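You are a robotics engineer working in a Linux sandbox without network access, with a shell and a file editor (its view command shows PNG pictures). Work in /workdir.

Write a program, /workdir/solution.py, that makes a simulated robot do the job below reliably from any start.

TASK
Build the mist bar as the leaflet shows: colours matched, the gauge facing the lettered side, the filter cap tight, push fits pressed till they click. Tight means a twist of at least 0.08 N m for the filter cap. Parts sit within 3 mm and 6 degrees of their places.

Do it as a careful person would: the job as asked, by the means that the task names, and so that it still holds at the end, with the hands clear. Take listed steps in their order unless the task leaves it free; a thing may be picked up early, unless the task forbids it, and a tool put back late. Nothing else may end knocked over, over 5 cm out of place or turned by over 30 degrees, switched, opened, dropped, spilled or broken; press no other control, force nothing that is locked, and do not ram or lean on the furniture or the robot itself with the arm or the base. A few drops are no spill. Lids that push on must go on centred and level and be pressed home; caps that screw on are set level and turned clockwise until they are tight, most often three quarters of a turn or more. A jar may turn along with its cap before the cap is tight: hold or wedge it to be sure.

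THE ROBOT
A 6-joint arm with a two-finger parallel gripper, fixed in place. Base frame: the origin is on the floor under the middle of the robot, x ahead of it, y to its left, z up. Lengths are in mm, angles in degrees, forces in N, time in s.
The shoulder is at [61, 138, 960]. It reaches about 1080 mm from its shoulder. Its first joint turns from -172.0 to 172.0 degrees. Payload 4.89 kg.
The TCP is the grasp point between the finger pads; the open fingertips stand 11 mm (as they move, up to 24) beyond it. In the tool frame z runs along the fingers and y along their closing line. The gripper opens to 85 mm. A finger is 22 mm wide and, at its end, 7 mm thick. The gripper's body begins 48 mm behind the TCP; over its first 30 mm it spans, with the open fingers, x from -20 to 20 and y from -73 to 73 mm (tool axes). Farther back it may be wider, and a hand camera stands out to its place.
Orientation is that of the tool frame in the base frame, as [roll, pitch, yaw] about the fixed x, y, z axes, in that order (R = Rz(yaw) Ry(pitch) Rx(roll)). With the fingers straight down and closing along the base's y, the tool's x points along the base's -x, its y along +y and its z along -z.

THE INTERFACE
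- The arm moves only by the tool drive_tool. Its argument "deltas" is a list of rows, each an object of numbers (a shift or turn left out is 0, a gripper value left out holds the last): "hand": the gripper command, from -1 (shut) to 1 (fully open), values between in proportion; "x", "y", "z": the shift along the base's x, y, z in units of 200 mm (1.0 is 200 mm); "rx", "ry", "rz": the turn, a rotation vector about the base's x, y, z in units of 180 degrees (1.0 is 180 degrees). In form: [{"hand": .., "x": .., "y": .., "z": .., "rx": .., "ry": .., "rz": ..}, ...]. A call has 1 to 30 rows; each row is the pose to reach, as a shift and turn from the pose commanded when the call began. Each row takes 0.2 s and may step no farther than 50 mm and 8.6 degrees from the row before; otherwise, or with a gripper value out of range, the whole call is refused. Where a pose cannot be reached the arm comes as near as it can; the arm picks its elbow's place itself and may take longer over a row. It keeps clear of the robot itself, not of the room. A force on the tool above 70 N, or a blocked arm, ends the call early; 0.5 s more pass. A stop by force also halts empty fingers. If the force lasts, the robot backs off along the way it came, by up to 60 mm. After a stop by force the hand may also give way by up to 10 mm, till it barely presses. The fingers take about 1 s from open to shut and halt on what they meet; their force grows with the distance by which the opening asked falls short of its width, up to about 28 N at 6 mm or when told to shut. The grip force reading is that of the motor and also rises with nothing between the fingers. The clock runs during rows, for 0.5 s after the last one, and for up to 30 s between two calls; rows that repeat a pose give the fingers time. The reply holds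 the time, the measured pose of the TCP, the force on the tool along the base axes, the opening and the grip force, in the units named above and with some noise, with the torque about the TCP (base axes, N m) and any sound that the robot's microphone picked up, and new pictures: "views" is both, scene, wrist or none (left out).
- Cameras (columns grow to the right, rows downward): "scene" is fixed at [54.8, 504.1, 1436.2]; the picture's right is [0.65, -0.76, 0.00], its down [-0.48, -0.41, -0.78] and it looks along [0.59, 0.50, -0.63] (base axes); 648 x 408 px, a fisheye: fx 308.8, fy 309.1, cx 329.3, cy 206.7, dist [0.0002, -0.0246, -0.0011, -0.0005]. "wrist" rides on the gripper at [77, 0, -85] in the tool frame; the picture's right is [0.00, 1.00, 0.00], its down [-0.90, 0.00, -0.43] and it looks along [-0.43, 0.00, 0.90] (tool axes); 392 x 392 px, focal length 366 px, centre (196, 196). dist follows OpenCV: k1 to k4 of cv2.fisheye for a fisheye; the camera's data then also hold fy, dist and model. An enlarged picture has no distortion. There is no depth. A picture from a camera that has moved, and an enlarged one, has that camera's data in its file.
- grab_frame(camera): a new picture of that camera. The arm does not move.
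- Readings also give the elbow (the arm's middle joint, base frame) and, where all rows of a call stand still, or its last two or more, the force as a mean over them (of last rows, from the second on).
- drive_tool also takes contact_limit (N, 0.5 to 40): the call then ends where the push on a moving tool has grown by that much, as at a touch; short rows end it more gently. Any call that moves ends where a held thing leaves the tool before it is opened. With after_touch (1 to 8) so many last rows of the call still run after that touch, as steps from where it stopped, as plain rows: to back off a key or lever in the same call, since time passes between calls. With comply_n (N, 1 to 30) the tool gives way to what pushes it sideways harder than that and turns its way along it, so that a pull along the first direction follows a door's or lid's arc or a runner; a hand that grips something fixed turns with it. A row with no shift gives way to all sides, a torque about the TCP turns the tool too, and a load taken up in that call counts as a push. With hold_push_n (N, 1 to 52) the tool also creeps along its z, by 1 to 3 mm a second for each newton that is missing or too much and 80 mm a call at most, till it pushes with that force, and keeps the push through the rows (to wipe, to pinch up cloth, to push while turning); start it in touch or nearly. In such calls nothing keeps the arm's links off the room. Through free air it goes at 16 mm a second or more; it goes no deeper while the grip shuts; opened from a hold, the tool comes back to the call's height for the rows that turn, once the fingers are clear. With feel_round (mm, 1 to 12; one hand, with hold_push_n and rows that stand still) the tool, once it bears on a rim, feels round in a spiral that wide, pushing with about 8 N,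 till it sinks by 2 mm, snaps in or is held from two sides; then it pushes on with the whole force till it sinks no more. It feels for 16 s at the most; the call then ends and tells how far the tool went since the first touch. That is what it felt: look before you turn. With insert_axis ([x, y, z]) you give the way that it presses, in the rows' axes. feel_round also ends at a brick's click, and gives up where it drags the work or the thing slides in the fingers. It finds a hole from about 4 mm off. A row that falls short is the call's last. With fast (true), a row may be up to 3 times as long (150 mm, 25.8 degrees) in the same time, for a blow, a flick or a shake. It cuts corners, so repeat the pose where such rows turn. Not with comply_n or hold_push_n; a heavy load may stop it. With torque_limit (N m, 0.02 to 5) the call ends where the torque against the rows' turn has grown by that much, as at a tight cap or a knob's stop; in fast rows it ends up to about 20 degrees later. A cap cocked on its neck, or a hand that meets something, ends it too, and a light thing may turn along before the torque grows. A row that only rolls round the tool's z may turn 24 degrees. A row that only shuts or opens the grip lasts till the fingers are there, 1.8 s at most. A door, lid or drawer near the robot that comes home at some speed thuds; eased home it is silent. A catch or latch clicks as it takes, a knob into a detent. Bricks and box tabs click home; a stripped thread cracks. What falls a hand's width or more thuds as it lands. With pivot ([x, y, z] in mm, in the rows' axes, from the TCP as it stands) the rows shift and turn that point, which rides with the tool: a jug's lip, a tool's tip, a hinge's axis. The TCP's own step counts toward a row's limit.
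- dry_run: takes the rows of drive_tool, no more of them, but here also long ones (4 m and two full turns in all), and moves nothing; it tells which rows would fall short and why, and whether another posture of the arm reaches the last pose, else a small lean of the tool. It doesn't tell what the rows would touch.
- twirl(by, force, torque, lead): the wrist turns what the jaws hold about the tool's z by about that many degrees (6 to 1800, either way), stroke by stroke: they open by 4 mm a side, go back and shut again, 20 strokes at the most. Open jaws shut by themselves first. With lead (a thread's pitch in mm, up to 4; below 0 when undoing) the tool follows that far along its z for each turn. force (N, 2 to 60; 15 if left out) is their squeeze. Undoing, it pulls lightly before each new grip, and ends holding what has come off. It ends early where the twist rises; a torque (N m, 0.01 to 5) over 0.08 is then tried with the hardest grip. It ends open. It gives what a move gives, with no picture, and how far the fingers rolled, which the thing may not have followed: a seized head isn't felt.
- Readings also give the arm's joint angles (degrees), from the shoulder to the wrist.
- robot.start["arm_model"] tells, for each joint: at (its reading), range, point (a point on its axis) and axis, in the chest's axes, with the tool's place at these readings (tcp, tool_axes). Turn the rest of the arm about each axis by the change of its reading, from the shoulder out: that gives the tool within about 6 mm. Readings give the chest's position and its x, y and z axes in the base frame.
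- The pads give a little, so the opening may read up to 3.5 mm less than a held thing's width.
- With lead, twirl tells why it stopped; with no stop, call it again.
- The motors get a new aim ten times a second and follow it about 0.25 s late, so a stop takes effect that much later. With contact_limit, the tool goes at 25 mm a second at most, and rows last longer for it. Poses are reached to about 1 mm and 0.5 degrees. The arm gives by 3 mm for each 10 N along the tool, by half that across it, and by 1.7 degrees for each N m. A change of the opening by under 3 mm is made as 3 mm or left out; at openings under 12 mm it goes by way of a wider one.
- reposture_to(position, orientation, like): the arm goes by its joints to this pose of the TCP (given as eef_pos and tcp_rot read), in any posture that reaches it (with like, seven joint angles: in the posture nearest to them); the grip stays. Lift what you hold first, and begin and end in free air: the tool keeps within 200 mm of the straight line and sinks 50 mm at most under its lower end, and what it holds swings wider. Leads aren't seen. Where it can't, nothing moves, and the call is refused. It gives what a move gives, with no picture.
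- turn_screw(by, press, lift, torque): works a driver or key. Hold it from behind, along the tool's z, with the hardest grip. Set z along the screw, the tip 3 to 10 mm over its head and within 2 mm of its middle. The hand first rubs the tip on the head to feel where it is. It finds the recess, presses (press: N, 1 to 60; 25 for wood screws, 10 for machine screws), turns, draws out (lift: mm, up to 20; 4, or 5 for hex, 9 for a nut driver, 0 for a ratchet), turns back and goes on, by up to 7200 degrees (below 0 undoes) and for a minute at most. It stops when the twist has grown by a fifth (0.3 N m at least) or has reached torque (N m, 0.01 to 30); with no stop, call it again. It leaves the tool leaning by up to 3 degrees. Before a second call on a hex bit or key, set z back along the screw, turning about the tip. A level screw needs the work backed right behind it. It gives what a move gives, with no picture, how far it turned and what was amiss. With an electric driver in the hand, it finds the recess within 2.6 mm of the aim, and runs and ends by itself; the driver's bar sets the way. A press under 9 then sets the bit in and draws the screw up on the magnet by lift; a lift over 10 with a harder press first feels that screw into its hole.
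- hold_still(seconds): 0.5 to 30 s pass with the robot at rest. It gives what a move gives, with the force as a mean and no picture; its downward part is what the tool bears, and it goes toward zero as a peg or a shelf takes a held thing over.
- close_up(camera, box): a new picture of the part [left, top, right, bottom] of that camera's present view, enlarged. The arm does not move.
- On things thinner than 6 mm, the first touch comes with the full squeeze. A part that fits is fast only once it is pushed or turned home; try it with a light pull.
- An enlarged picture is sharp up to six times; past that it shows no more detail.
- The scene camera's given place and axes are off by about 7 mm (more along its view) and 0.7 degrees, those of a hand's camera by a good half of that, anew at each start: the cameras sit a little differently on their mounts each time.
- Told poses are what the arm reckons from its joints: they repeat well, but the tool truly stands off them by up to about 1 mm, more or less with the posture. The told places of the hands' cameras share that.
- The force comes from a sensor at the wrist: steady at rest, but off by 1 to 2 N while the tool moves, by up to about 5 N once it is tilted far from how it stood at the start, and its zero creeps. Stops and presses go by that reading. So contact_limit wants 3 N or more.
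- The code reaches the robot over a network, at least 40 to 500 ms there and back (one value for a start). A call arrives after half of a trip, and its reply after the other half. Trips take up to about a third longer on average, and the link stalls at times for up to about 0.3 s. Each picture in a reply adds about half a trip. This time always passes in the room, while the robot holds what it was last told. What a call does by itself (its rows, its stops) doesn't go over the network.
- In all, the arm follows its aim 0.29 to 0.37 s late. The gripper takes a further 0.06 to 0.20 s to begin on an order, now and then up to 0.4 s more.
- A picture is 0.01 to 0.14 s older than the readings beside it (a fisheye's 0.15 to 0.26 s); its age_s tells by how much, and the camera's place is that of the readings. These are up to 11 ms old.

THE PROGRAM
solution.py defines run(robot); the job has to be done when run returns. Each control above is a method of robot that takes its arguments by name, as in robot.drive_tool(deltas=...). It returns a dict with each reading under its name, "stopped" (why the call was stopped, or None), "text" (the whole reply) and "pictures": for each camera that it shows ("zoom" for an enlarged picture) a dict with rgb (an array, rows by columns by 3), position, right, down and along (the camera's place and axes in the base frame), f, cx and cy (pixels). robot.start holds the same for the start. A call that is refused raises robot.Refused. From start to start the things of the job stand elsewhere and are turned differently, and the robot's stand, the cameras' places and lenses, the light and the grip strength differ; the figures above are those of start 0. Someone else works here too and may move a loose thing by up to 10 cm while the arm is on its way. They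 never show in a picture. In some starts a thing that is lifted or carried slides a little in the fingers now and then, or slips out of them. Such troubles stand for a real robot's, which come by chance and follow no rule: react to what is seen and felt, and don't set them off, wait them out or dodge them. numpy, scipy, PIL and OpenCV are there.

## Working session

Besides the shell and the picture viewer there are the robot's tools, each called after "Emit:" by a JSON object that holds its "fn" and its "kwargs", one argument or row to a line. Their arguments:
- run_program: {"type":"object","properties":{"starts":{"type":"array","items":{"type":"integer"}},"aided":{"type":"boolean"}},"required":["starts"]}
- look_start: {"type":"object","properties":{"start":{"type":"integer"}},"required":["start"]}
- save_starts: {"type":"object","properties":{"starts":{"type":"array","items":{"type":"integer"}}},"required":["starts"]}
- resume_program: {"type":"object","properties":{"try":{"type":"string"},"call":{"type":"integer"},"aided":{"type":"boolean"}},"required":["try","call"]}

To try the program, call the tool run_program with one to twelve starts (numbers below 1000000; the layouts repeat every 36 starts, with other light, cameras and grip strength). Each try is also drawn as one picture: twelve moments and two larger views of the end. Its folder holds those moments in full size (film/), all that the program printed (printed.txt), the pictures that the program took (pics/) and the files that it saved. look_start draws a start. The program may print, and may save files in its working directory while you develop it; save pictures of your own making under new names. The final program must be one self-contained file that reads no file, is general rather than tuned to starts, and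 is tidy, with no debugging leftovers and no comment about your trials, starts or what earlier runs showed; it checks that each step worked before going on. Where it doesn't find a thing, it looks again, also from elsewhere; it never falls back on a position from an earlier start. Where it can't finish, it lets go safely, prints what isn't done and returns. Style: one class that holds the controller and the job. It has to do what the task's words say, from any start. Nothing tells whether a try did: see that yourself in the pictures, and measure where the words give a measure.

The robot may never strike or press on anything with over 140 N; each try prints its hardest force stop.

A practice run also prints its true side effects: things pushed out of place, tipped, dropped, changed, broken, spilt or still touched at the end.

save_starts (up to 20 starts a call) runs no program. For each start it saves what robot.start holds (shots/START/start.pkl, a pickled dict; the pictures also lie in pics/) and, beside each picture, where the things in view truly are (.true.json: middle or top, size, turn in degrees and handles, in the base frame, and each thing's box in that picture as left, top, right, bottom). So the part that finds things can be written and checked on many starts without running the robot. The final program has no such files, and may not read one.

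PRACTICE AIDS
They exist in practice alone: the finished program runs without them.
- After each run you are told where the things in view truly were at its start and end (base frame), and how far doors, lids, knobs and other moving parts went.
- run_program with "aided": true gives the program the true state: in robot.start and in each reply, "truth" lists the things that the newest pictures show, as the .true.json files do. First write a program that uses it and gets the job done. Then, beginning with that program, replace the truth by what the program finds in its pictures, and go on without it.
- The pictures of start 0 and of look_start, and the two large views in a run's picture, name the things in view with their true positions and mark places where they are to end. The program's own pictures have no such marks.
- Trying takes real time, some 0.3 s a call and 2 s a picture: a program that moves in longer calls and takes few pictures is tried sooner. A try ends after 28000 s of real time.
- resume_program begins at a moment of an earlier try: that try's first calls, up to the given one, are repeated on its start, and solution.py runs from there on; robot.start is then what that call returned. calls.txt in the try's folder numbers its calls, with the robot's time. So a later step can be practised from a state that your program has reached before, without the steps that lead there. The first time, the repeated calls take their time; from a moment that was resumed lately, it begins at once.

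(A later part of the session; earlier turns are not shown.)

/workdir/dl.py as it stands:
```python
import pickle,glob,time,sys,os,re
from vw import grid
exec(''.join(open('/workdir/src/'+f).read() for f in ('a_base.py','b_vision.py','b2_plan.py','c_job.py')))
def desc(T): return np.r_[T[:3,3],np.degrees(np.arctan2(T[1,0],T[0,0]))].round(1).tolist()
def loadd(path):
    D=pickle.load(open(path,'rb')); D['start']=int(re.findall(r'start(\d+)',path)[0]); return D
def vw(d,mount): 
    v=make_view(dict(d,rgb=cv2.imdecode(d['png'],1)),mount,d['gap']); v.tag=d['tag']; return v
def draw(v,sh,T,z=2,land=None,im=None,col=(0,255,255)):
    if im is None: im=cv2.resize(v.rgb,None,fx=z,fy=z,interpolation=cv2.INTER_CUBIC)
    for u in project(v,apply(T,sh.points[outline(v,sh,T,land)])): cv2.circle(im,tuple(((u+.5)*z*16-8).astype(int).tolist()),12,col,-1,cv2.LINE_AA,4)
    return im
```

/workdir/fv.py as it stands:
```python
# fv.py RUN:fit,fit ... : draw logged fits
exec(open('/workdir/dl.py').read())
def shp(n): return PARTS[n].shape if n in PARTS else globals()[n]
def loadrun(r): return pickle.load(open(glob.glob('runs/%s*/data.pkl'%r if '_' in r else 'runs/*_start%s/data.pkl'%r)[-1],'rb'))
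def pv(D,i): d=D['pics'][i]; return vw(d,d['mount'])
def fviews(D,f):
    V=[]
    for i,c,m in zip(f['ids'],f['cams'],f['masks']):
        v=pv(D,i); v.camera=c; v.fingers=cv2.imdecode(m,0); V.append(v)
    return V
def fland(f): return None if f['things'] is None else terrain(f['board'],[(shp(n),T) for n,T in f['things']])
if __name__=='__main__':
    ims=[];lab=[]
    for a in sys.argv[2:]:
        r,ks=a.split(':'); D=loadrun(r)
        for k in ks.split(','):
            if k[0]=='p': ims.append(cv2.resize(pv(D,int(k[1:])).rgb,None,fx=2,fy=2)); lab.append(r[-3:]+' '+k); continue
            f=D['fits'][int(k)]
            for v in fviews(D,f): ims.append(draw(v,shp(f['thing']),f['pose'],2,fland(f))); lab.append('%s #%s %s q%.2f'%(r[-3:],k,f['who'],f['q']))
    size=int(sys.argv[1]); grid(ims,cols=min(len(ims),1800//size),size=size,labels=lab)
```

Emit:
{"fn": "run_program", "kwargs": {
  "starts": [3083,3084,3086,3087,3088,3089,3090,3091,3092,3093]
}}

```text
start 3083: the program ran to its end; ended at 1278 s after 460 calls; force stops 0; side effects: none; picture: runs/039_start3083/film.png
truly, at the start (base frame, mm): mist bar manifold middle [664.0, 412.0, 760.0], turned -44.0 degrees; filter cartridge middle [616.0, 642.0, 754.0], turned 113.0 degrees; riser pipe middle [841.0, 158.0, 739.0], turned 37.0 degrees; mist nozzle middle [968.0, 164.0, 741.0], turned -75.0 degrees; riser pipe middle [850.0, 201.0, 763.0], turned -44.0 degrees; mist nozzle middle [853.0, 339.0, 741.0], turned 128.0 degrees; riser pipe middle [893.0, 159.0, 769.0], turned -44.0 degrees; mist nozzle middle [642.0, 296.0, 741.0], turned 79.0 degrees; valve wheel middle [463.0, 397.0, 743.0], turned -96.0 degrees; pressure gauge middle [612.0, 368.0, 741.0], turned -161.0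 degrees
truly, at the end (base frame, mm): mist bar manifold middle [663.0, 412.0, 760.0], turned -43.0 degrees; riser pipe middle [649.0, 425.0, 782.0], turned -16.0 degrees; mist nozzle middle [649.0, 425.0, 811.0], turned 119.0 degrees; riser pipe middle [686.0, 391.0, 788.0], turned 37.0 degrees; mist nozzle middle [686.0, 391.0, 823.0], turned -139.0 degrees; riser pipe middle [722.0, 356.0, 794.0], turned -45.0 degrees; mist nozzle middle [722.0, 356.0, 835.0], turned -147.0 degrees; filter cap middle [577.0, 494.0, 786.0], turned 35.0 degrees; valve wheel middle [613.0, 460.0, 789.0], turned -133.0 degrees; pressure gauge middle [758.0, 322.0, 788.0], turned -43.0 degrees; mist bar board middle [675.0, 415.0, 732.0], turned -44.0 degrees
The mist bar is built.
final leans [0.4, 0.5, 0.6]

start 3084: the program ran to its end; ended at 1171 s after 454 calls; force stops 0; side effects: none; picture: runs/039_start3084/film.png
truly, at the start (base frame, mm): mist bar manifold middle [626.0, 488.0, 760.0], turned -31.0 degrees; filter cartridge middle [517.0, 442.0, 754.0], turned -151.0 degrees; riser pipe middle [783.0, 279.0, 739.0], turned -143.0 degrees; mist nozzle middle [932.0, 176.0, 729.0], turned 52.0 degrees; riser pipe middle [844.0, 278.0, 763.0], turned -45.0 degrees; mist nozzle middle [595.0, 327.0, 729.0], turned -161.0 degrees; riser pipe middle [886.0, 235.0, 769.0], turned -45.0 degrees; mist nozzle middle [489.0, 424.0, 729.0], turned 45.0 degrees; filter cap middle [288.0, 620.0, 738.0], turned 145.0 degrees; valve wheel middle [926.0, 429.0, 743.0], turned 143.0 degrees; pressure gauge middle [641.0, 672.0, 741.0], turned 52.0 degrees
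truly, at the end (base frame, mm): mist bar manifold middle [625.0, 488.0, 760.0], turned -30.0 degrees; riser pipe middle [608.0, 497.0, 782.0], turned -109.0 degrees; mist nozzle middle [608.0, 497.0, 811.0], turned 173.0 degrees; riser pipe middle [651.0, 472.0, 788.0], turned -25.0 degrees; mist nozzle middle [651.0, 472.0, 823.0], turned -82.0 degrees; riser pipe middle [694.0, 447.0, 794.0], turned -28.0 degrees; mist nozzle middle [694.0, 447.0, 835.0], turned -153.0 degrees; filter cap middle [522.0, 548.0, 786.0], turned -169.0 degrees; valve wheel middle [565.0, 523.0, 789.0], turned 105.0 degrees; pressure gauge middle [738.0, 422.0, 788.0], turned -30.0 degrees; mist bar board middle [674.0, 497.0, 732.0], turned -45.0 degrees
truly, parts that move: saucers drawer slides from 0 (shut) to 270 (open) mm: 0 at the start, 0 to 0 on the way, 0 at the end
The mist bar is built.
final leans [0.5, 0.0, 0.4]

start 3086: the program ran to its end; ended at 1038 s after 414 calls; force stops 0; side effects: none; picture: runs/039_start3086/film.png
truly, at the start (base frame, mm): mist bar manifold middle [744.0, 416.0, 760.0], turned 136.0 degrees; filter cartridge middle [749.0, 291.0, 754.0], turned -38.0 degrees; riser pipe middle [925.0, 277.0, 739.0], turned 44.0 degrees; mist nozzle middle [751.0, 226.0, 741.0], turned -18.0 degrees; riser pipe middle [906.0, 231.0, 763.0], turned -43.0 degrees; mist nozzle middle [921.0, 130.0, 741.0], turned 43.0 degrees; riser pipe middle [949.0, 190.0, 769.0], turned -43.0 degrees; mist nozzle middle [857.0, 133.0, 741.0], turned -68.0 degrees; filter cap middle [381.0, 615.0, 747.0], turned 74.0 degrees; valve wheel middle [977.0, 408.0, 743.0], turned 112.0 degrees; pressure gauge middle [772.0, 501.0, 741.0], turned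 -146.0 degrees
truly, at the end (base frame, mm): mist bar manifold middle [744.0, 416.0, 760.0], turned 136.0 degrees; riser pipe middle [758.0, 402.0, 782.0], turned 82.0 degrees; mist nozzle middle [758.0, 402.0, 811.0], turned -141.0 degrees; riser pipe middle [722.0, 437.0, 788.0], turned -31.0 degrees; mist nozzle middle [722.0, 437.0, 823.0], turned -145.0 degrees; riser pipe middle [687.0, 472.0, 794.0], turned -11.0 degrees; mist nozzle middle [687.0, 472.0, 835.0], turned -129.0 degrees; filter cap middle [829.0, 332.0, 786.0], turned 20.0 degrees; valve wheel middle [794.0, 367.0, 789.0], turned 90.0 degrees; pressure gauge middle [651.0, 507.0, 788.0], turned 136.0 degrees; mist bar board middle [730.0, 445.0, 732.0], turned -43.0 degrees
truly, parts that move: saucers drawer slides from 0 (shut) to 270 (open) mm: 0 at the start, 0 to 0 on the way, 0 at the end
The mist bar is built.
final leans [0.4, 0.5, 0.3]

start 3087: the program ran to its end; ended at 1093 s after 408 calls; force stops 0; side effects: none; picture: runs/039_start3087/film.png
truly, at the start (base frame, mm): mist bar manifold middle [508.0, 546.0, 760.0], turned -37.0 degrees; filter cartridge middle [140.0, 726.0, 754.0], turned 96.0 degrees; riser pipe middle [736.0, 384.0, 739.0], turned -168.0 degrees; mist nozzle middle [752.0, 552.0, 741.0], turned -174.0 degrees; riser pipe middle [697.0, 351.0, 763.0], turned -43.0 degrees; mist nozzle middle [581.0, 614.0, 741.0], turned 26.0 degrees; riser pipe middle [741.0, 310.0, 769.0], turned -43.0 degrees; mist nozzle middle [484.0, 415.0, 741.0], turned 142.0 degrees; filter cap middle [375.0, 702.0, 747.0], turned 33.0 degrees; valve wheel middle [337.0, 536.0, 743.0], turned -91.0 degrees; pressure gauge middle [441.0, 474.0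, 741.0], turned 12.0 degrees; mist bar board middle [521.0, 565.0, 732.0], turned -43.0 degrees
truly, at the end (base frame, mm): mist bar manifold middle [509.0, 546.0, 760.0], turned -37.0 degrees; riser pipe middle [493.0, 558.0, 782.0], turned -64.0 degrees; mist nozzle middle [493.0, 558.0, 811.0], turned 104.0 degrees; riser pipe middle [533.0, 528.0, 788.0], turned -25.0 degrees; mist nozzle middle [533.0, 527.0, 823.0], turned -129.0 degrees; riser pipe middle [573.0, 497.0, 794.0], turned -38.0 degrees; mist nozzle middle [573.0, 497.0, 835.0], turned 12.0 degrees; filter cap middle [414.0, 619.0, 786.0], turned 27.0 degrees; valve wheel middle [454.0, 588.0, 789.0], turned -173.0 degrees; pressure gauge middle [613.0, 467.0, 788.0], turned -37.0 degrees; mist bar board middle [521.0, 565.0, 732.0], turned -43.0 degrees
truly, parts that move: saucers drawer slides from 0 (shut) to 270 (open) mm: 0 at the start, 0 to 0 on the way, 0 at the end
The mist bar is built.
final leans [0.7, 1.3, 0.7]

start 3088: the program ran to its end; ended at 1106 s after 419 calls; force stops 0; side effects: none; picture: runs/039_start3088/film.png
truly, at the start (base frame, mm): mist bar manifold middle [612.0, 490.0, 760.0], turned 136.0 degrees; filter cartridge middle [399.0, 746.0, 754.0], turned 125.0 degrees; riser pipe middle [865.0, 342.0, 739.0], turned 98.0 degrees; mist nozzle middle [913.0, 347.0, 741.0], turned 144.0 degrees; riser pipe middle [822.0, 294.0, 763.0], turned -46.0 degrees; mist nozzle middle [912.0, 427.0, 741.0], turned -51.0 degrees; riser pipe middle [864.0, 250.0, 769.0], turned -46.0 degrees; mist nozzle middle [851.0, 424.0, 741.0], turned -156.0 degrees; filter cap middle [465.0, 748.0, 747.0], turned 161.0 degrees; valve wheel middle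 [784.0, 480.0, 743.0], turned 131.0 degrees; pressure gauge middle [561.0, 740.0, 741.0], turned -76.0 degrees
truly, at the end (base frame, mm): mist bar manifold middle [612.0, 490.0, 760.0], turned 136.0 degrees; riser pipe middle [626.0, 477.0, 782.0], turned 114.0 degrees; mist nozzle middle [626.0, 476.0, 811.0], turned -51.0 degrees; riser pipe middle [590.0, 511.0, 788.0], turned -21.0 degrees; mist nozzle middle [589.0, 511.0, 823.0], turned -143.0 degrees; riser pipe middle [553.0, 546.0, 794.0], turned -13.0 degrees; mist nozzle middle [553.0, 546.0, 835.0], turned 111.0 degrees; valve wheel middle [662.0, 442.0, 789.0], turned 92.0 degrees; pressure gauge middle [517.0, 580.0, 788.0], turned 137.0 degrees; mist bar board middle [657.0, 516.0, 732.0], turned -46.0 degrees
truly, parts that move: saucers drawer slides from 0 (shut) to 270 (open) mm: 0 at the start, 0 to 0 on the way, 0 at the end
The mist bar is built.
final leans [0.2, 1.3, 1.2]

start 3089: the program ran to its end; ended at 1252 s after 469 calls; force stops 0; side effects: none; picture: runs/039_start3089/film.png
truly, at the start (base frame, mm): mist bar manifold middle [655.0, 439.0, 760.0], turned -24.0 degrees; filter cartridge middle [617.0, 301.0, 754.0], turned -109.0 degrees; riser pipe middle [879.0, 234.0, 739.0], turned 116.0 degrees; mist nozzle middle [755.0, 169.0, 741.0], turned -176.0 degrees; riser pipe middle [844.0, 207.0, 763.0], turned -45.0 degrees; riser pipe middle [886.0, 165.0, 769.0], turned -45.0 degrees; mist nozzle middle [619.0, 202.0, 729.0], turned -169.0 degrees; filter cap middle [317.0, 511.0, 735.0], turned -62.0 degrees; valve wheel middle [893.0, 388.0, 743.0], turned 153.0 degrees; pressure gauge middle [428.0, 583.0, 741.0], turned -54.0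 degrees
truly, at the end (base frame, mm): mist bar manifold middle [654.0, 438.0, 760.0], turned -24.0 degrees; riser pipe middle [637.0, 446.0, 782.0], turned -43.0 degrees; mist nozzle middle [637.0, 446.0, 811.0], turned 111.0 degrees; riser pipe middle [682.0, 426.0, 788.0], turned -25.0 degrees; mist nozzle middle [682.0, 426.0, 823.0], turned -149.0 degrees; riser pipe middle [728.0, 405.0, 794.0], turned -46.0 degrees; mist nozzle middle [728.0, 405.0, 835.0], turned -43.0 degrees; filter cap middle [545.0, 487.0, 786.0], turned -90.0 degrees; valve wheel middle [591.0, 467.0, 789.0], turned 157.0 degrees; pressure gauge middle [774.0, 385.0, 788.0], turned -23.0 degrees; mist bar board middle [674.0, 427.0, 732.0], turned -45.0 degrees
The mist bar is built.
final leans [0.4, 0.2, 0.4]

start 3090: the program ran to its end; ended at 1506 s after 497 calls; force stops 0; side effects: none; picture: runs/039_start3090/film.png
truly, at the start (base frame, mm): mist bar manifold middle [666.0, 572.0, 760.0], turned 20.0 degrees; filter cartridge middle [450.0, 512.0, 754.0], turned -1.0 degrees; riser pipe middle [768.0, 304.0, 739.0], turned 109.0 degrees; mist nozzle middle [698.0, 370.0, 741.0], turned 54.0 degrees; riser pipe middle [773.0, 349.0, 763.0], turned -45.0 degrees; mist nozzle middle [409.0, 487.0, 729.0], turned 1.0 degrees; riser pipe middle [815.0, 306.0, 769.0], turned -45.0 degrees; mist nozzle middle [730.0, 166.0, 729.0], turned 10.0 degrees; filter cap middle [518.0, 729.0, 747.0], turned -29.0 degrees; valve wheel middle [536.0, 392.0, 736.0], turned 143.0 degrees; pressure gauge middle [417.0, 603.0, 741.0], turned -104.0 degrees; mist bar board middle [603.0, 568.0, 732.0], turned -45.0 degrees
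truly, at the end (base frame, mm): mist bar manifold middle [665.0, 571.0, 760.0], turned 20.0 degrees; riser pipe middle [647.0, 565.0, 782.0], turned -55.0 degrees; mist nozzle middle [647.0, 565.0, 811.0], turned 172.0 degrees; riser pipe middle [694.0, 582.0, 788.0], turned -40.0 degrees; mist nozzle middle [694.0, 582.0, 823.0], turned -86.0 degrees; riser pipe middle [741.0, 599.0, 794.0], turned -32.0 degrees; mist nozzle middle [741.0, 599.0, 835.0], turned -83.0 degrees; filter cap middle [553.0, 530.0, 786.0], turned -49.0 degrees; valve wheel middle [600.0, 547.0, 789.0], turned 110.0 degrees; pressure gauge middle [788.0, 616.0, 788.0], turned 20.0 degrees; mist bar board middle [603.0, 568.0, 732.0], turned -45.0 degrees; mist bar leaflet middle [889.0, 900.0, 853.0], turned -52.0 degrees
The mist bar is built.
final leans [1.3, 0.7, 1.1]

start 3091: the program ran to its end; ended at 1275 s after 504 calls; force stops 0; side effects: none; picture: runs/039_start3091/film.png
truly, at the start (base frame, mm): mist bar manifold middle [667.0, 615.0, 760.0], turned -47.0 degrees; filter cartridge middle [350.0, 698.0, 728.0], turned -52.0 degrees; riser pipe middle [802.0, 399.0, 739.0], turned -150.0 degrees; mist nozzle middle [659.0, 318.0, 729.0], turned -59.0 degrees; riser pipe middle [842.0, 394.0, 763.0], turned -47.0 degrees; mist nozzle middle [430.0, 533.0, 729.0], turned 40.0 degrees; riser pipe middle [883.0, 351.0, 769.0], turned -47.0 degrees; mist nozzle middle [781.0, 607.0, 742.0], turned -17.0 degrees; filter cap middle [465.0, 662.0, 747.0], turned 27.0 degrees; valve wheel middle [898.0, 483.0, 743.0], turned -171.0 degrees; pressure gauge middle [309.0, 806.0, 742.0], turned -153.0 degrees
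truly, at the end (base frame, mm): mist bar manifold middle [667.0, 615.0, 760.0], turned -46.0 degrees; riser pipe middle [653.0, 629.0, 782.0], turned 118.0 degrees; mist nozzle middle [653.0, 629.0, 811.0], turned -116.0 degrees; riser pipe middle [688.0, 593.0, 788.0], turned -43.0 degrees; mist nozzle middle [688.0, 593.0, 823.0], turned -145.0 degrees; riser pipe middle [722.0, 556.0, 794.0], turned -39.0 degrees; mist nozzle middle [722.0, 556.0, 835.0], turned -89.0 degrees; filter cap middle [584.0, 701.0, 786.0], turned -19.0 degrees; valve wheel middle [619.0, 665.0, 789.0], turned 133.0 degrees; pressure gauge middle [757.0, 520.0, 788.0], turned -47.0 degrees; mist bar board middle [678.0, 618.0, 732.0], turned -47.0 degrees
truly, parts that move: saucers drawer slides from 0 (shut) to 270 (open) mm: 0 at the start, 0 to 0 on the way, 0 at the end
The mist bar is built.
final leans [0.2, 0.6, 0.6]

start 3092: the program ran to its end; ended at 1015 s after 392 calls; force stops 0; side effects: none; picture: runs/039_start3092/film.png
truly, at the start (base frame, mm): mist bar manifold middle [693.0, 448.0, 760.0], turned 151.0 degrees; filter cartridge middle [627.0, 658.0, 754.0], turned -70.0 degrees; riser pipe middle [814.0, 191.0, 739.0], turned 50.0 degrees; mist nozzle middle [572.0, 308.0, 729.0], turned -123.0 degrees; riser pipe middle [862.0, 208.0, 763.0], turned -46.0 degrees; mist nozzle middle [664.0, 301.0, 741.0], turned 7.0 degrees; riser pipe middle [904.0, 164.0, 769.0], turned -46.0 degrees; mist nozzle middle [829.0, 125.0, 741.0], turned -115.0 degrees; filter cap middle [463.0, 558.0, 747.0], turned -78.0 degrees; valve wheel middle [869.0, 457.0, 743.0], turned 39.0 degrees; pressure gauge middle [566.0, 600.0, 741.0], turned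 174.0 degrees
truly, at the end (base frame, mm): mist bar manifold middle [692.0, 447.0, 760.0], turned 150.0 degrees; riser pipe middle [709.0, 438.0, 782.0], turned 118.0 degrees; mist nozzle middle [709.0, 438.0, 811.0], turned -129.0 degrees; riser pipe middle [666.0, 463.0, 788.0], turned -35.0 degrees; mist nozzle middle [666.0, 463.0, 823.0], turned -125.0 degrees; riser pipe middle [622.0, 487.0, 794.0], turned -25.0 degrees; mist nozzle middle [622.0, 487.0, 835.0], turned 75.0 degrees; filter cap middle [796.0, 389.0, 786.0], turned -117.0 degrees; valve wheel middle [753.0, 413.0, 789.0], turned 16.0 degrees; pressure gauge middle [579.0, 512.0, 788.0], turned 150.0 degrees; mist bar board middle [697.0, 430.0, 732.0], turned -46.0 degrees
The mist bar is built.
final leans [0.2, 0.4, 0.6]

start 3093: the program ran to its end; ended at 1068 s after 406 calls; force stops 0; side effects: none; picture: runs/039_start3093/film.png
truly, at the start (base frame, mm): mist bar manifold middle [635.0, 536.0, 760.0], turned -45.0 degrees; filter cartridge middle [407.0, 648.0, 754.0], turned 61.0 degrees; riser pipe middle [774.0, 363.0, 757.0], turned -45.0 degrees; mist nozzle middle [749.0, 532.0, 741.0], turned -93.0 degrees; riser pipe middle [816.0, 321.0, 763.0], turned -45.0 degrees; mist nozzle middle [731.0, 571.0, 741.0], turned -114.0 degrees; riser pipe middle [859.0, 279.0, 769.0], turned -45.0 degrees; mist nozzle middle [622.0, 388.0, 741.0], turned -143.0 degrees; filter cap middle [468.0, 467.0, 741.0], turned -115.0 degrees; valve wheel middle [839.0, 517.0, 743.0], turned 98.0 degrees; pressure gauge middle [476.0, 686.0, 741.0], turned -12.0 degrees
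truly, at the end (base frame, mm): mist bar manifold middle [635.0, 537.0, 760.0], turned -45.0 degrees; riser pipe middle [621.0, 550.0, 782.0], turned -55.0 degrees; mist nozzle middle [621.0, 550.0, 811.0], turned -99.0 degrees; riser pipe middle [656.0, 515.0, 788.0], turned -21.0 degrees; mist nozzle middle [656.0, 515.0, 823.0], turned 111.0 degrees; riser pipe middle [692.0, 480.0, 794.0], turned -30.0 degrees; mist nozzle middle [692.0, 480.0, 835.0], turned -40.0 degrees; filter cap middle [550.0, 621.0, 786.0], turned -99.0 degrees; valve wheel middle [585.0, 585.0, 789.0], turned 45.0 degrees; pressure gauge middle [727.0, 445.0, 788.0], turned -45.0 degrees; mist bar board middle [646.0, 540.0, 732.0], turned -45.0 degrees
truly, parts that move: saucers drawer slides from 0 (shut) to 270 (open) mm: 0 at the start, 0 to 0 on the way, 0 at the end
The mist bar is built.
final leans [1.6, 0.3, 0.9]
```

```bash
cd /workdir; python st.py 039 30 2>&1 | cut -c1-420 | head -24; grep -H -E "tighten|thud|crack" runs/039_start*/log.txt | cut -c1-150 | head -30
```

```text
start3083 1278.0 161 plans 15 | 313.9 ASIDE rnoz; 337.0 search True; SLIP@677.8 yris; 680.7 ASIDE yris; 704.1 search True
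start3084 1170.9 133 plans 14 | pick#9 fcap q0.65
start3086 1038.0 117 plans 12 | 
start3087 1092.9 124 plans 13 | 323.4 confirm False; pick#9 fcar q0.47; 338.9 pick False; pick#13 fcap q0.66; pick#63 ggau q0.46; 954.1 pick False; 975.0 search True; pick#64 ggau q0.51; held#65 ggau 51>37 w40 q0.76>0.93 d2.8 r1
start3088 1105.9 124 plans 13 | pick#9 fcap q0.69
start3089 1251.6 146 plans 16 | pick#9 fcap q0.69; SLIP@581.0 rris; 584.9 ASIDE rris; 608.6 search True; pick#24 rris q0.00; 620.1 pick False; 638.4 search True; SLIP@777.9 bris; 780.4 ASIDE bris; 803.6 search True; feel ggau
start3090 1505.4 233 plans 16 | held#22 rris 19>19 w15 q0.35>0.65 d0.0 r0 DOUBT; 601.5 lay_down False; 616.4 ASIDE rris; 640.3 search True; held#62 ggau 15>15 w18 q0.40>0.79 d30.5 r41 DOUBT; 1165.2 ASIDE ggau; 1185.7 search True; held#66 ggau 15>15 w18 q0.47>0.8 d21.8 r29 DOUBT; 1293.0 ASIDE ggau; 1317.5 search True
start3091 1274.7 167 plans 16 | 540.7 find_manifold True; SLIP@636.6 rris; 639.0 ASIDE rris; 661.0 search True; held#71 ggau 9>19 w40 q0.45>0.88 d5.2 r5; reach@1235.5
start3092 1014.4 106 plans 11 | 
start3093 1067.4 114 plans 12 | pick#9 fcap q0.59; held#40 rnoz 30>59 w19 q0.63>0.87 d3.1 r2; pick#62 ggau q0.59
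find_bench [0.44 0.45 0.48 0.54 0.6 ]
calibrate [0.65 0.67 0.72 0.78 0.86]
get_bearings [0.43 0.46 0.51 0.57 0.63]
pick [0.   0.66 0.77 0.88 0.96]
measure_held [0.35 0.5  0.64 0.8  0.91]
track_manifold [0.11 0.62 0.69 0.82 0.91]
seen_at_seat [0.08 0.14 0.17 0.66 0.8 ]
find_manifold [0.13 0.16 0.22 0.44 0.73]
cartridge [0, 0, 0, 0, 0, 0, 0, 0, 0, 0]
cap [0, 0, 0, 0, 0, 0, 0, 0, 0, 10]
wheel [18, 21, 21, 22, 22, 22, 22, 24, 24, 24]
riser [13, 14, 14, 14, 14, 14, 15, 15, 15, 15, 15, 16, 16, 16, 16, 16, 16, 16, 16, 16, 16, 16, 17, 17, 17, 17, 18, 18, 18, 19]
nozzle [10, 11, 11, 12, 12, 12, 12, 12, 12, 12, 12, 13, 13, 13, 13, 13, 13, 13, 13, 13, 13, 13, 13, 14, 14, 14, 14, 14, 14, 14]
gauge [0, 0, 0, 0, 9, 15, 17, 18, 18, 18, 18, 18, 18, 19, 20]
runs/039_start3083/log.txt: 528.7 [151] tighten True
runs/039_start3084/log.txt: 489.3 [135] tighten True
runs/039_start3086/log.txt: 450.1 [133] tighten True
runs/039_start3087/log.txt: 480.1 [139] tighten True
runs/039_start3088/log.txt: 471.3 [134] tighten True
runs/039_start3089/log.txt: 460.9 [132] tighten True
runs/039_start3090/log.txt: 491.1 [131] tighten True
runs/039_start3091/log.txt: 474.1 [136] tighten True
runs/039_start3092/log.txt: 463.4 [134] tighten True
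runs/039_start3093/log.txt: 453.3 [131] tighten True
```

View /workdir/runs/039_start3088/film.png

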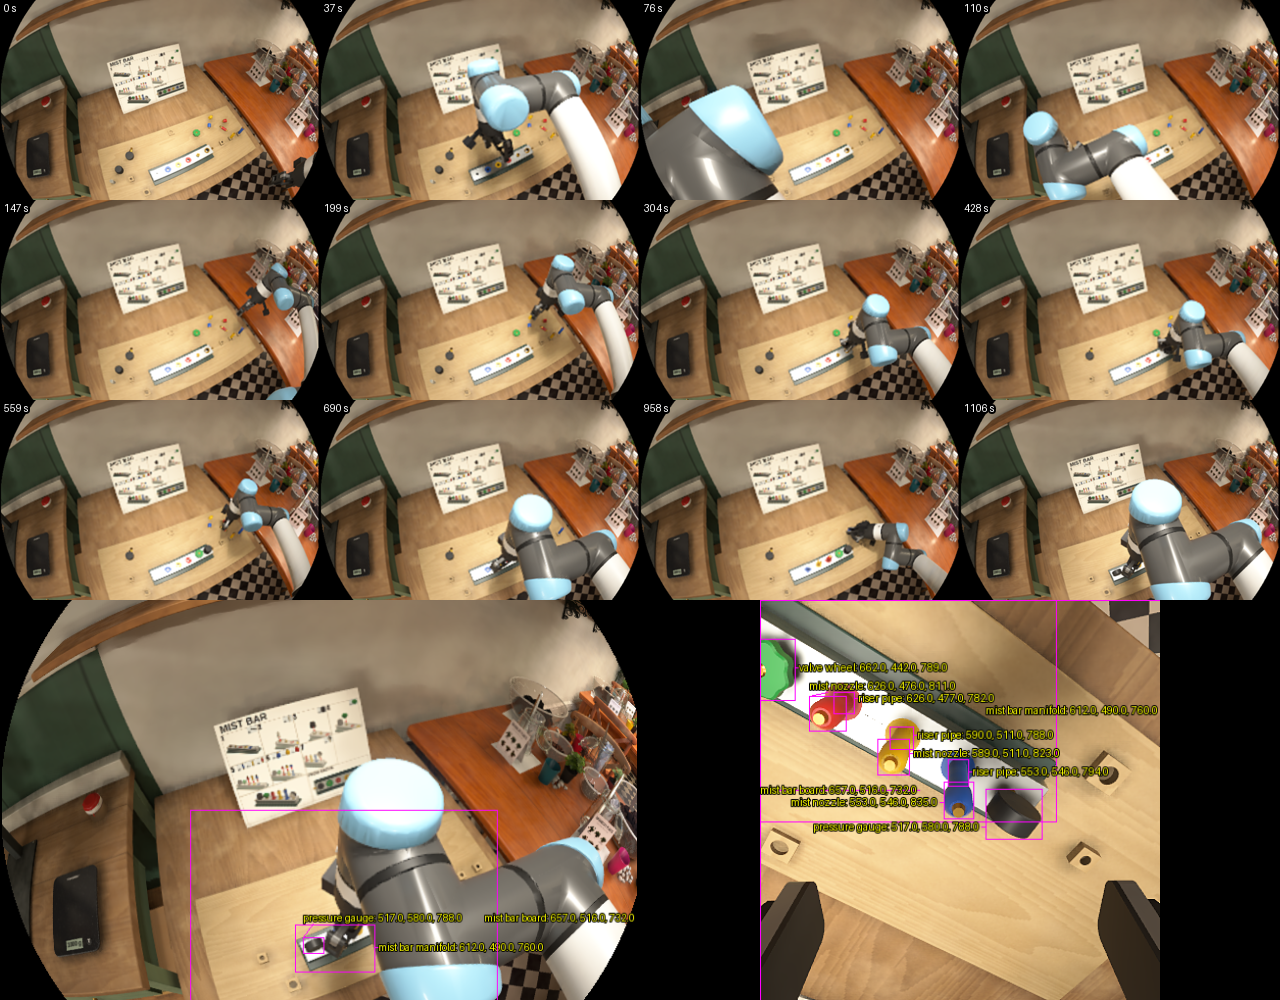

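```bash
cd /workdir && awk '$1+0>=285 && $1+0<=375' runs/039_start3087/log.txt | grep -vE "nudge|has_room|array\(" | cut -c1-190; echo; awk '$1+0>=1090' runs/039_start3090/log.txt | grep -E "plan|measure_held \(|pick g|insert|fit_in|lay_down|confirm" | cut -c1-190; python fv.py 450 039_start3090:22,62,66 036_start3074:67 039_start3087:7,8,9
```

```text
 287.7   fit#3 pick filter cartridge q0.83 shown 134 d [-1.0, -0.2, -0.0] rot [-0.0, -0.0, 1.2]
 291.8 [94] lower (0.3, 'F', [0.4, 0.3, 0.2], 'gap', 32.5)
 295.8 [96] pick filter cartridge True
 301.5   fit#4 measure_held filter cartridge q0.89 shown 74 d [0.3, 1.2, 0.0] rot [-0.1, 0.5, 0.0]
 301.5 [99] measure_held (np.True_, '#4', 'q0 0.89', 'best', [1], [np.float64(0.9)], 'tip', [0.6, 1.2, -0.0], 'rot', [-0.1, 0.6, 0.0])
 301.5   fit#5 track_manifold MANIFOLD_TOP q0.80 shown 389 d [-0.6, 0.8, 0.1] rot [-0.0, 0.0, 0.1]
 307.3 [103] lower (-0.3, 'F', [-0.6, 0.0, 0.0], 'gap', 15.5)
 307.3 [103] ease_in -0.3
 307.3 [103] insert filter cartridge True
 307.3 [103] fit_in filter cartridge True
 310.8 [105] carry filter cartridge (True, 'left at', [-125.2, -0.1, 14.8])
 323.4   fit#6 track_manifold MANIFOLD_TOP q0.69 shown 907 d [0.7, -0.4, -0.5] rot [-0.0, -0.0, -0.1]
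 323.4   fit#7 seen_at_seat filter cartridge q0.53 shown 118 d [-0.1, 0.1, 0.1] rot [-0.4, 0.5, 0.7]
 323.4   fit#8 seen_at_seat filter cartridge q0.61 shown 129 d [0.1, 0.7, -3.0] rot [-2.8, -1.8, -1.9]
 323.4 [110] look_at_seat filter cartridge lean 3.3
 323.4 [110] confirm filter cartridge False
 323.4 [110] plan filter cartridge tilt 3>0 w16 cost2.3/6.6 open 32,32 final
 338.9   fit#9 pick filter cartridge q0.47 shown 69 d [-1.0, -0.4, 0.0] rot [0.0, -0.0, 1.1]
 338.9 [113] pick filter cartridge False
 347.4   fit#10 track_manifold MANIFOLD_TOP q0.64 shown 785 d [-0.3, -0.3, 0.1] rot [-0.0, 0.0, 0.1]
 347.4   fit#11 seen_at_seat filter cartridge q0.75 shown 120 d [0.4, -0.0, -0.1] rot [-0.5, -1.5, 1.3]
 347.4   fit#12 seen_at_seat filter cartridge q0.76 shown 120 d [0.4, -0.1, -6.1] rot [-0.7, -1.4, 0.3]
 347.4 [117] look_at_seat filter cartridge lean 1.6
 347.4 [117] confirm filter cartridge True
 347.4 [117] add filter cartridge True
 347.4 [117] plan filter cap tilt 0>0 w36 cost1.1/5.1 open 52,52 final
 355.3   fit#13 pick filter cap q0.66 shown 238 d [-0.8, 0.6, -0.1] rot [-0.0, 0.0, 2.1]
 359.4 [121] lower (0.0, 'F', [-0.5, -0.4, 0.1], 'gap', 52.5)
 363.6 [123] pick filter cap True
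 367.8   fit#14 measure_held filter cap q0.60 shown 154 d [-0.1, 0.4, 0.3] rot [0.0, 0.5, -0.0]
 367.8 [126] measure_held (np.True_, '#14', 'q0 0.60', 'best', [7], [np.float64(0.69)], 'tip', [-0.6, 0.2, 1.0], 'rot', [0.3, 0.4, -0.0])
 367.8   fit#15 track_manifold MANIFOLD_TOP q0.76 shown 285 d [-0.3, 0.4, -0.2] rot [-0.0, -0.0, -0.1]
 371.6     call 130 drive_tool stopped in row 6: the force on the tool changed by as much as was asked; the commanded pose now lies on the row's line, as far along as the tool got F [-0.9, 0
 373.8 [130] lower (-0.9, 'F', [-1.5, 0.4, -0.5], 'gap', 36.0)
 373.8 [130] ease_in -0.9
 373.8 [130] insert filter cap True
 373.8 [130] fit_in filter cap True

1090.7   fit#59 pick gauge q0.87 shown 161 d [-0.1, 0.4, -0.2] rot [0.0, 0.0, 0.1]
1100.2 [365] pick gauge True
1110.5 [368] measure_held (np.True_, '#60', 'q0 0.51', 'best', [2], [np.float64(0.58)], 'tip', [0.4, 0.1, 1.1], 'rot', [-0.1, 1.3, 0.2])
1116.3 [371] lay_down True
1120.3 [373] plan gauge tilt 15>15 w18 cost1.4/5.6 open 34,34 final
1127.9   fit#61 pick gauge q0.89 shown 160 d [0.0, -0.0, -0.0] rot [0.0, -0.0, -1.2]
1138.2 [379] pick gauge True
1144.0 [382] measure_held (False, '#62', 'q0 0.40', 'best', [15], [np.float64(0.79)], 'tip', [-30.4, 0.2, -2.4], 'rot', [-0.1, -40.8, -0.0])
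1144.0 [382] fit_in gauge False
1185.7 [395] plan gauge tilt 37>29 w18 cost1.4/12.8 open 34,34 halt [773.6, 348.6, 732.2, -30.0, 0.0]
1222.7   fit#63 pick gauge q0.83 shown 146 d [-0.0, 0.6, 0.0] rot [0.0, 0.0, 0.2]
1232.9 [401] pick gauge True
1239.3 [404] measure_held (np.True_, '#64', 'q0 0.91', 'best', [1], [np.float64(0.93)], 'tip', [-0.3, 0.2, -0.7], 'rot', [-0.2, -0.9, -0.2])
1245.8 [407] lay_down True
1250.0 [409] plan gauge tilt 15>15 w18 cost1.5/6.0 open 34,34 final
1255.7   fit#65 pick gauge q0.86 shown 160 d [-0.1, 0.3, -0.0] rot [0.0, -0.0, 0.6]
1266.0 [415] pick gauge True
1271.9 [418] measure_held (False, '#66', 'q0 0.47', 'best', [25], [np.float64(0.8)], 'tip', [-21.8, 0.1, 0.6], 'rot', [-0.1, -28.9, -0.2])
1271.9 [418] fit_in gauge False
1317.5 [432] plan gauge tilt 29>37 w18 cost1.4/12.5 open 34,34 halt [816.0, 306.2, 732.2, -60.0, 0.0]
1354.8   fit#67 pick gauge q0.85 shown 146 d [-0.3, 0.2, -0.0] rot [0.0, 0.0, 0.1]
1365.0 [438] pick gauge True
1372.3 [441] measure_held (np.True_, '#68', 'q0 0.83', 'best', [2], [np.float64(0.84)], 'tip', [-0.1, 0.2, 0.1], 'rot', [-0.3, -0.1, 0.2])
1378.8 [444] lay_down True
1383.1 [446] plan gauge tilt 15>15 w18 cost1.5/5.9 open 34,34 final
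1388.9   fit#69 pick gauge q0.86 shown 160 d [-0.0, 0.1, 0.0] rot [0.0, -0.0, 0.5]
1398.8 [452] pick gauge True
1405.1 [455] measure_held (np.True_, '#70', 'q0 0.62', 'best', [0], [np.float64(0.62)], 'tip', [-0.5, 0.1, -0.2], 'rot', [0.2, -0.1, -0.0])
1439.6 [475] insert gauge True
1439.6 [475] fit_in gauge True
1460.1 [482] confirm gauge True
```

View /workdir/tmp/a.png

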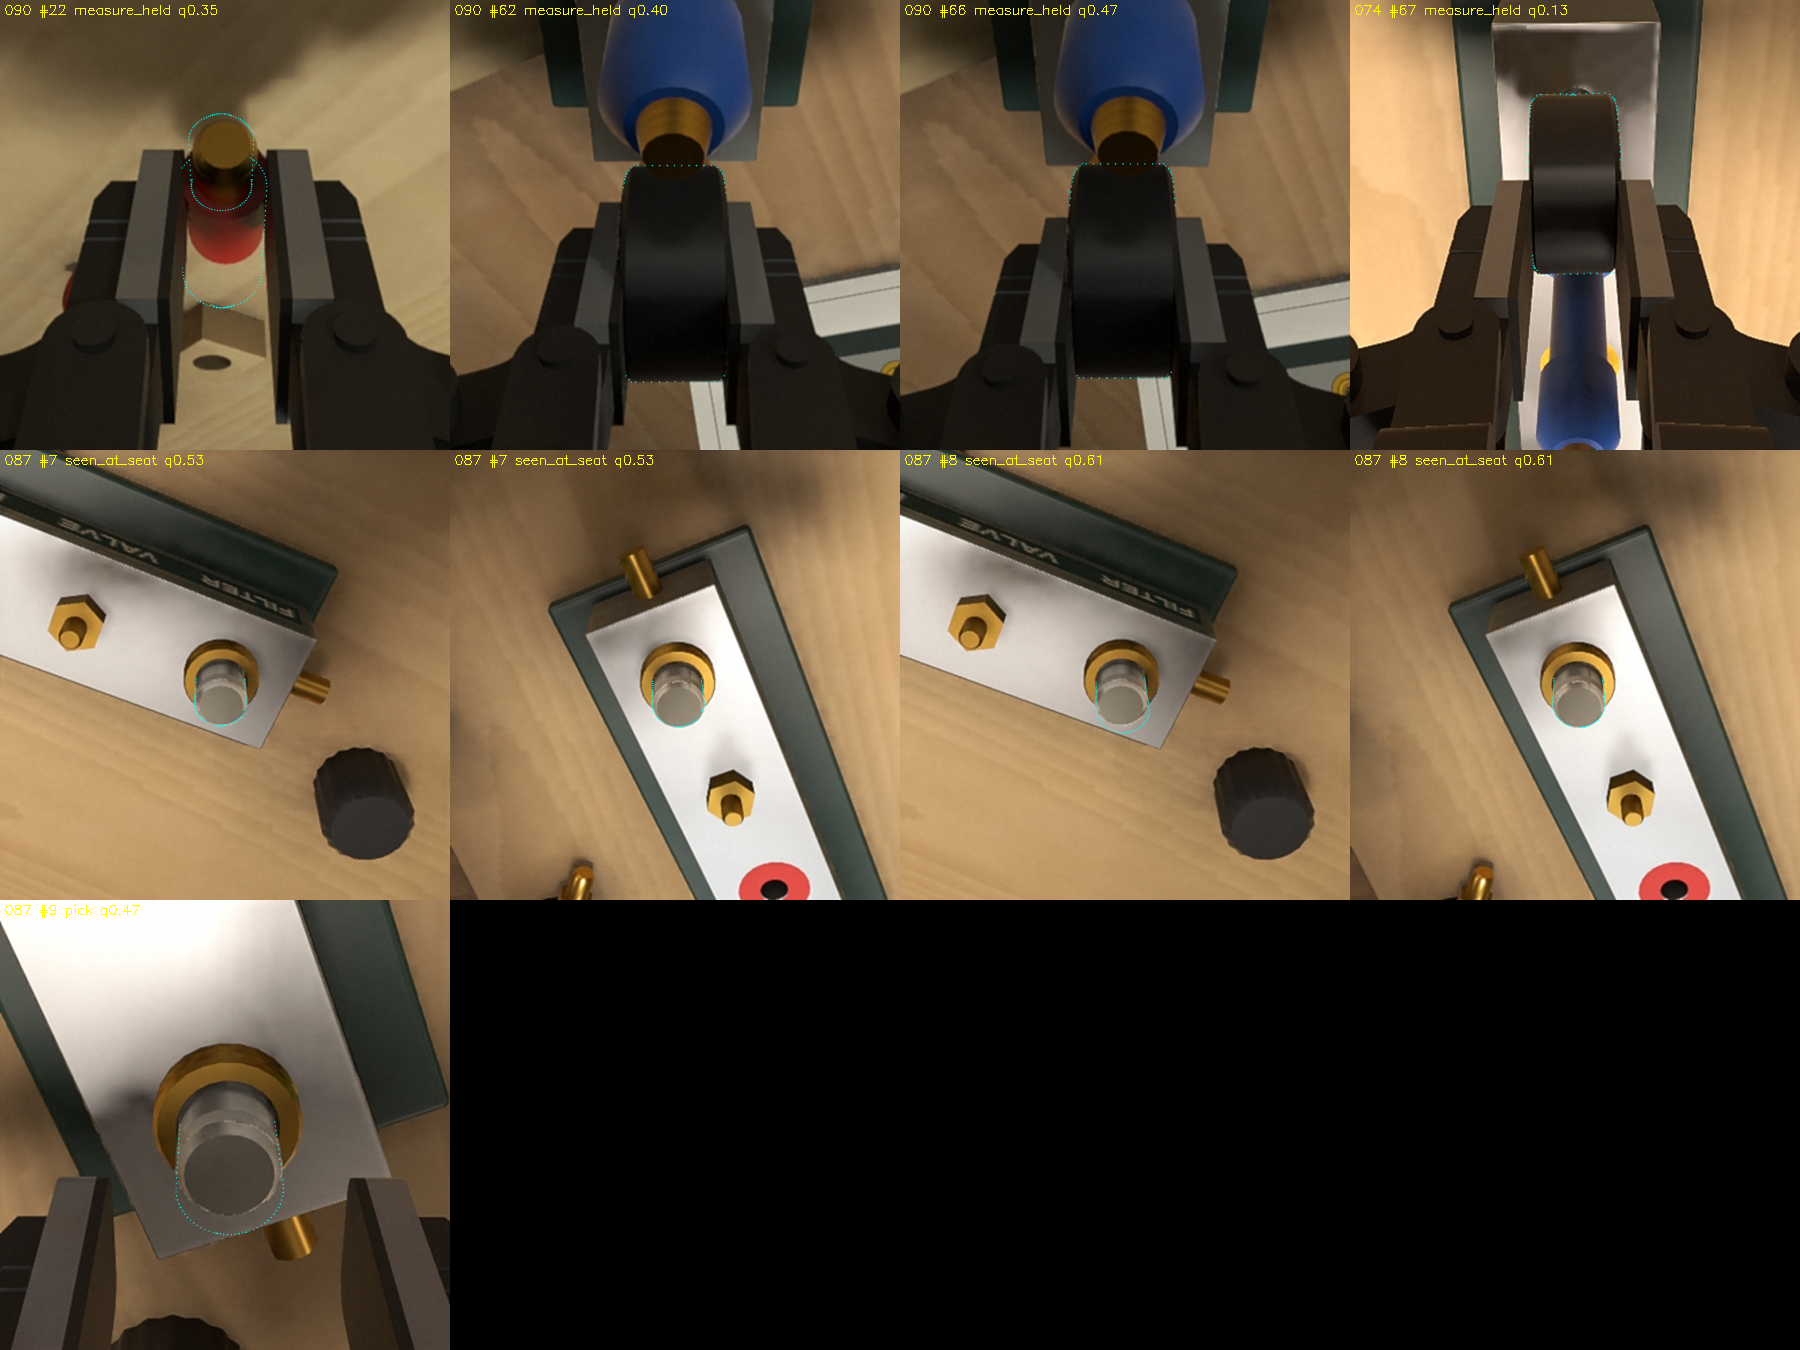

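```bash
cd /workdir && wc -l src/*.py && grep -n "def measure_held" -A 95 src/*.py | cut -c1-170 | head -150
```

```text
  324 src/a_base.py
  165 src/b2_plan.py
  449 src/b_vision.py
  691 src/c_job.py
   33 src/dev_data.py
   33 src/dev_fault.py
   80 src/dev_log.py
   24 src/dev_look.py
 1799 total
src/c_job.py:398:    def measure_held(self):
src/c_job.py-399-        """Corrects the part's pose in the fingers where it has slid or swung.  False if it must be gripped anew."""
src/c_job.py-400-        tool, thing, known = self.tool(), self.held.shape, self.held.pose
src/c_job.py-401-        view = self.picture(apply(tool @ known, thing.centre), thing.radius + 14)
src/c_job.py-402-        view.camera = inverse(tool) @ view.camera
src/c_job.py-403-        pads = shift(z=fingertip(self.held.width) - 8)
src/c_job.py-404-
src/c_job.py-405-        def swung(by):
src/c_job.py-406-            return pads @ turn(y=by) @ inverse(pads) @ known
src/c_job.py-407-
src/c_job.py-408-        def merit(found):
src/c_job.py-409-            slid, turned = length((found.pose - known)[:3, 3]), abs(rotation_between(known, found.pose)[1])
src/c_job.py-410-            return found.quality - min(0.035 * slid, 0.13) - 0.03 * max(turned - 1.5, 0)
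src/c_job.py-411-
src/c_job.py-412-        leeway, reaches = (1.5, 0.5, 1.5, 1, 3, 1), (4, 3, 2, 1.5, 1, 0.7, 0.5)
src/c_job.py-413-        fits = [fit([view], thing, known, (0.3, 0.5, 0.3, 1, 0.5, 1), reaches[3:]),
src/c_job.py-414-                fit([view], thing, known, leeway, reaches)]
src/c_job.py-415-        fits += [fit([view], thing, shift(x, 0, z) @ swung(by), leeway, reaches[2:]) for x, z, by in SLIDES]
src/c_job.py-416-        near, standard = max(fits, key=merit), max(found.quality for found in fits) + 0.25
src/c_job.py-417-        if standard < 0.8:
src/c_job.py-418-            far = max((fit([view], thing, swung(by) @ shift(z=slid), (2.5, 0.5, 2.5, 1, 6, 1), reaches)
src/c_job.py-419-                       for by in range(-45, 46, 15) for slid in range(-24, 25, 6)), key=lambda found: found.quality)
src/c_job.py-420-            if far.quality > standard:
src/c_job.py-421-                self.held.pose = far.pose
src/c_job.py-422-                return False
src/c_job.py-423-        if near.quality > 0.4:
src/c_job.py-424-            self.held.pose = near.pose
src/c_job.py-425-        return near.quality > 0.4
src/c_job.py-426-
src/c_job.py-427-    def aim(self, part, place, beyond):
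src/c_job.py-428-        """Carries the part over its place on the manifold and measures both.  Gives the tool pose that joins them.
src/c_job.py-429-
src/c_job.py-430-        The camera judges depth least well: it is only partly believed, and the aim can be set `beyond` the place.
src/c_job.py-431-        """
src/c_job.py-432-        mouth = part.entry - part.short
src/c_job.py-433-        for _ in range(3):
src/c_job.py-434-            expected = self.manifold @ place @ inverse(self.held.pose)
src/c_job.py-435-            self.travel(raised(expected, mouth + 12))
src/c_job.py-436-            if not (self.gripping() and self.measure_held()):
src/c_job.py-437-                return None
src/c_job.py-438-            if not self.track_manifold([self.wide_view()]) and self.find_manifold():
src/c_job.py-439-                continue
src/c_job.py-440-            goal, foot = self.manifold @ place @ inverse(self.held.pose), self.held.pose[:3, 3]
src/c_job.py-441-            sight = unit(goal[:3, :3] @ (foot - CAMERA[:3, 3]))
src/c_job.py-442-            doubt = 0.6 * np.clip((apply(goal, foot) - apply(expected, foot)) @ sight, -2, 2)
src/c_job.py-443-            goal[:3, 3] += beyond * unit(np.cross(goal[:3, 1], UP)) - doubt * sight
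src/c_job.py-444-            if not self.has_room(goal):
src/c_job.py-445-                return None
src/c_job.py-446-            if length(rotation_between(self.tool(), goal)) < 6 and length((self.tool() - goal)[:2, 3]) < 6:
src/c_job.py-447-                self.move(raised(goal, mouth + 3), 5, contact_limit=6)
src/c_job.py-448-                return goal if self.holding() else None
src/c_job.py-449-        return None
src/c_job.py-450-
src/c_job.py-451-    def nudge(self, down):
src/c_job.py-452-        """One short step down, giving way to what pushes sideways."""
src/c_job.py-453-        side = np.clip(0.1 * self.force()[:2], -0.8, 0.8)
src/c_job.py-454-        self.drive([shift(*side, -down) @ self.tool()] * 3)
src/c_job.py-455-
src/c_job.py-456-    def ease_in(self, goal, push):
src/c_job.py-457-        """Steps down till the goal is reached, the push is, or a click is heard.  Tells how far is left."""
src/c_job.py-458-        for _ in range(24):
src/c_job.py-459-            left = self.tool()[2, 3] - goal[2, 3]
src/c_job.py-460-            if self.clicked or left < 0.3 or self.force()[2] > push or not self.holding():
src/c_job.py-461-                break
src/c_job.py-462-            self.nudge(min(left + 0.3, 2.0))
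src/c_job.py-463-        return left
src/c_job.py-464-
src/c_job.py-465-    def ease_off(self):
src/c_job.py-466-        for _ in range(6):
src/c_job.py-467-            if self.force()[2] > 3:
src/c_job.py-468-                self.nudge(-0.3 * self.force()[2])
src/c_job.py-469-
src/c_job.py-470-    def insert(self, part, goal, press):
src/c_job.py-471-        """Feels the part into its seat, and with `press` pushes it till it clicks.  False if that fails."""
src/c_job.py-472-        self.tare()
src/c_job.py-473-        self.clicked = False
src/c_job.py-474-        self.lower(goal)
src/c_job.py-475-        left = self.ease_in(goal, 8 if press else 6)
src/c_job.py-476-        if ENTERED < left < part.entry - part.short + 4 and self.holding() and not self.clicked:
src/c_job.py-477-            self.drive([self.tool()] * 2, hold_push_n=10 if press else 6, feel_round=4, insert_axis=[0, 0, -1])
src/c_job.py-478-            left = self.ease_in(goal, 16 if press else 6)
src/c_job.py-479-        if press and left < ENTERED:
src/c_job.py-480-            self.ease_in(raised(goal, -5), 34)
src/c_job.py-481-        self.ease_off()
src/c_job.py-482-        return self.clicked if press else left < 3
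src/c_job.py-483-
src/c_job.py-484-    def fit_in(self, part, plan):
src/c_job.py-485-        """Puts the held part into its place on the manifold.  If it won't go, it is drawn out and aimed anew."""
src/c_job.py-486-        place = inverse(self.manifold) @ plan.end.pose
src/c_job.py-487-        for beyond in (0, 1.3, -1.3):
src/c_job.py-488-            goal = self.aim(part, place, beyond)
src/c_job.py-489-            if goal is None:
src/c_job.py-490-                break
src/c_job.py-491-            if self.insert(part, goal if plan.final else raised(goal, 2.5), plan.final and part.joint == 'push'):
src/c_job.py-492-                return True
src/c_job.py-493-            if not (self.holding() and self.move(raised(self.tool(), part.entry + 5), 5, contact_limit=8)):
```

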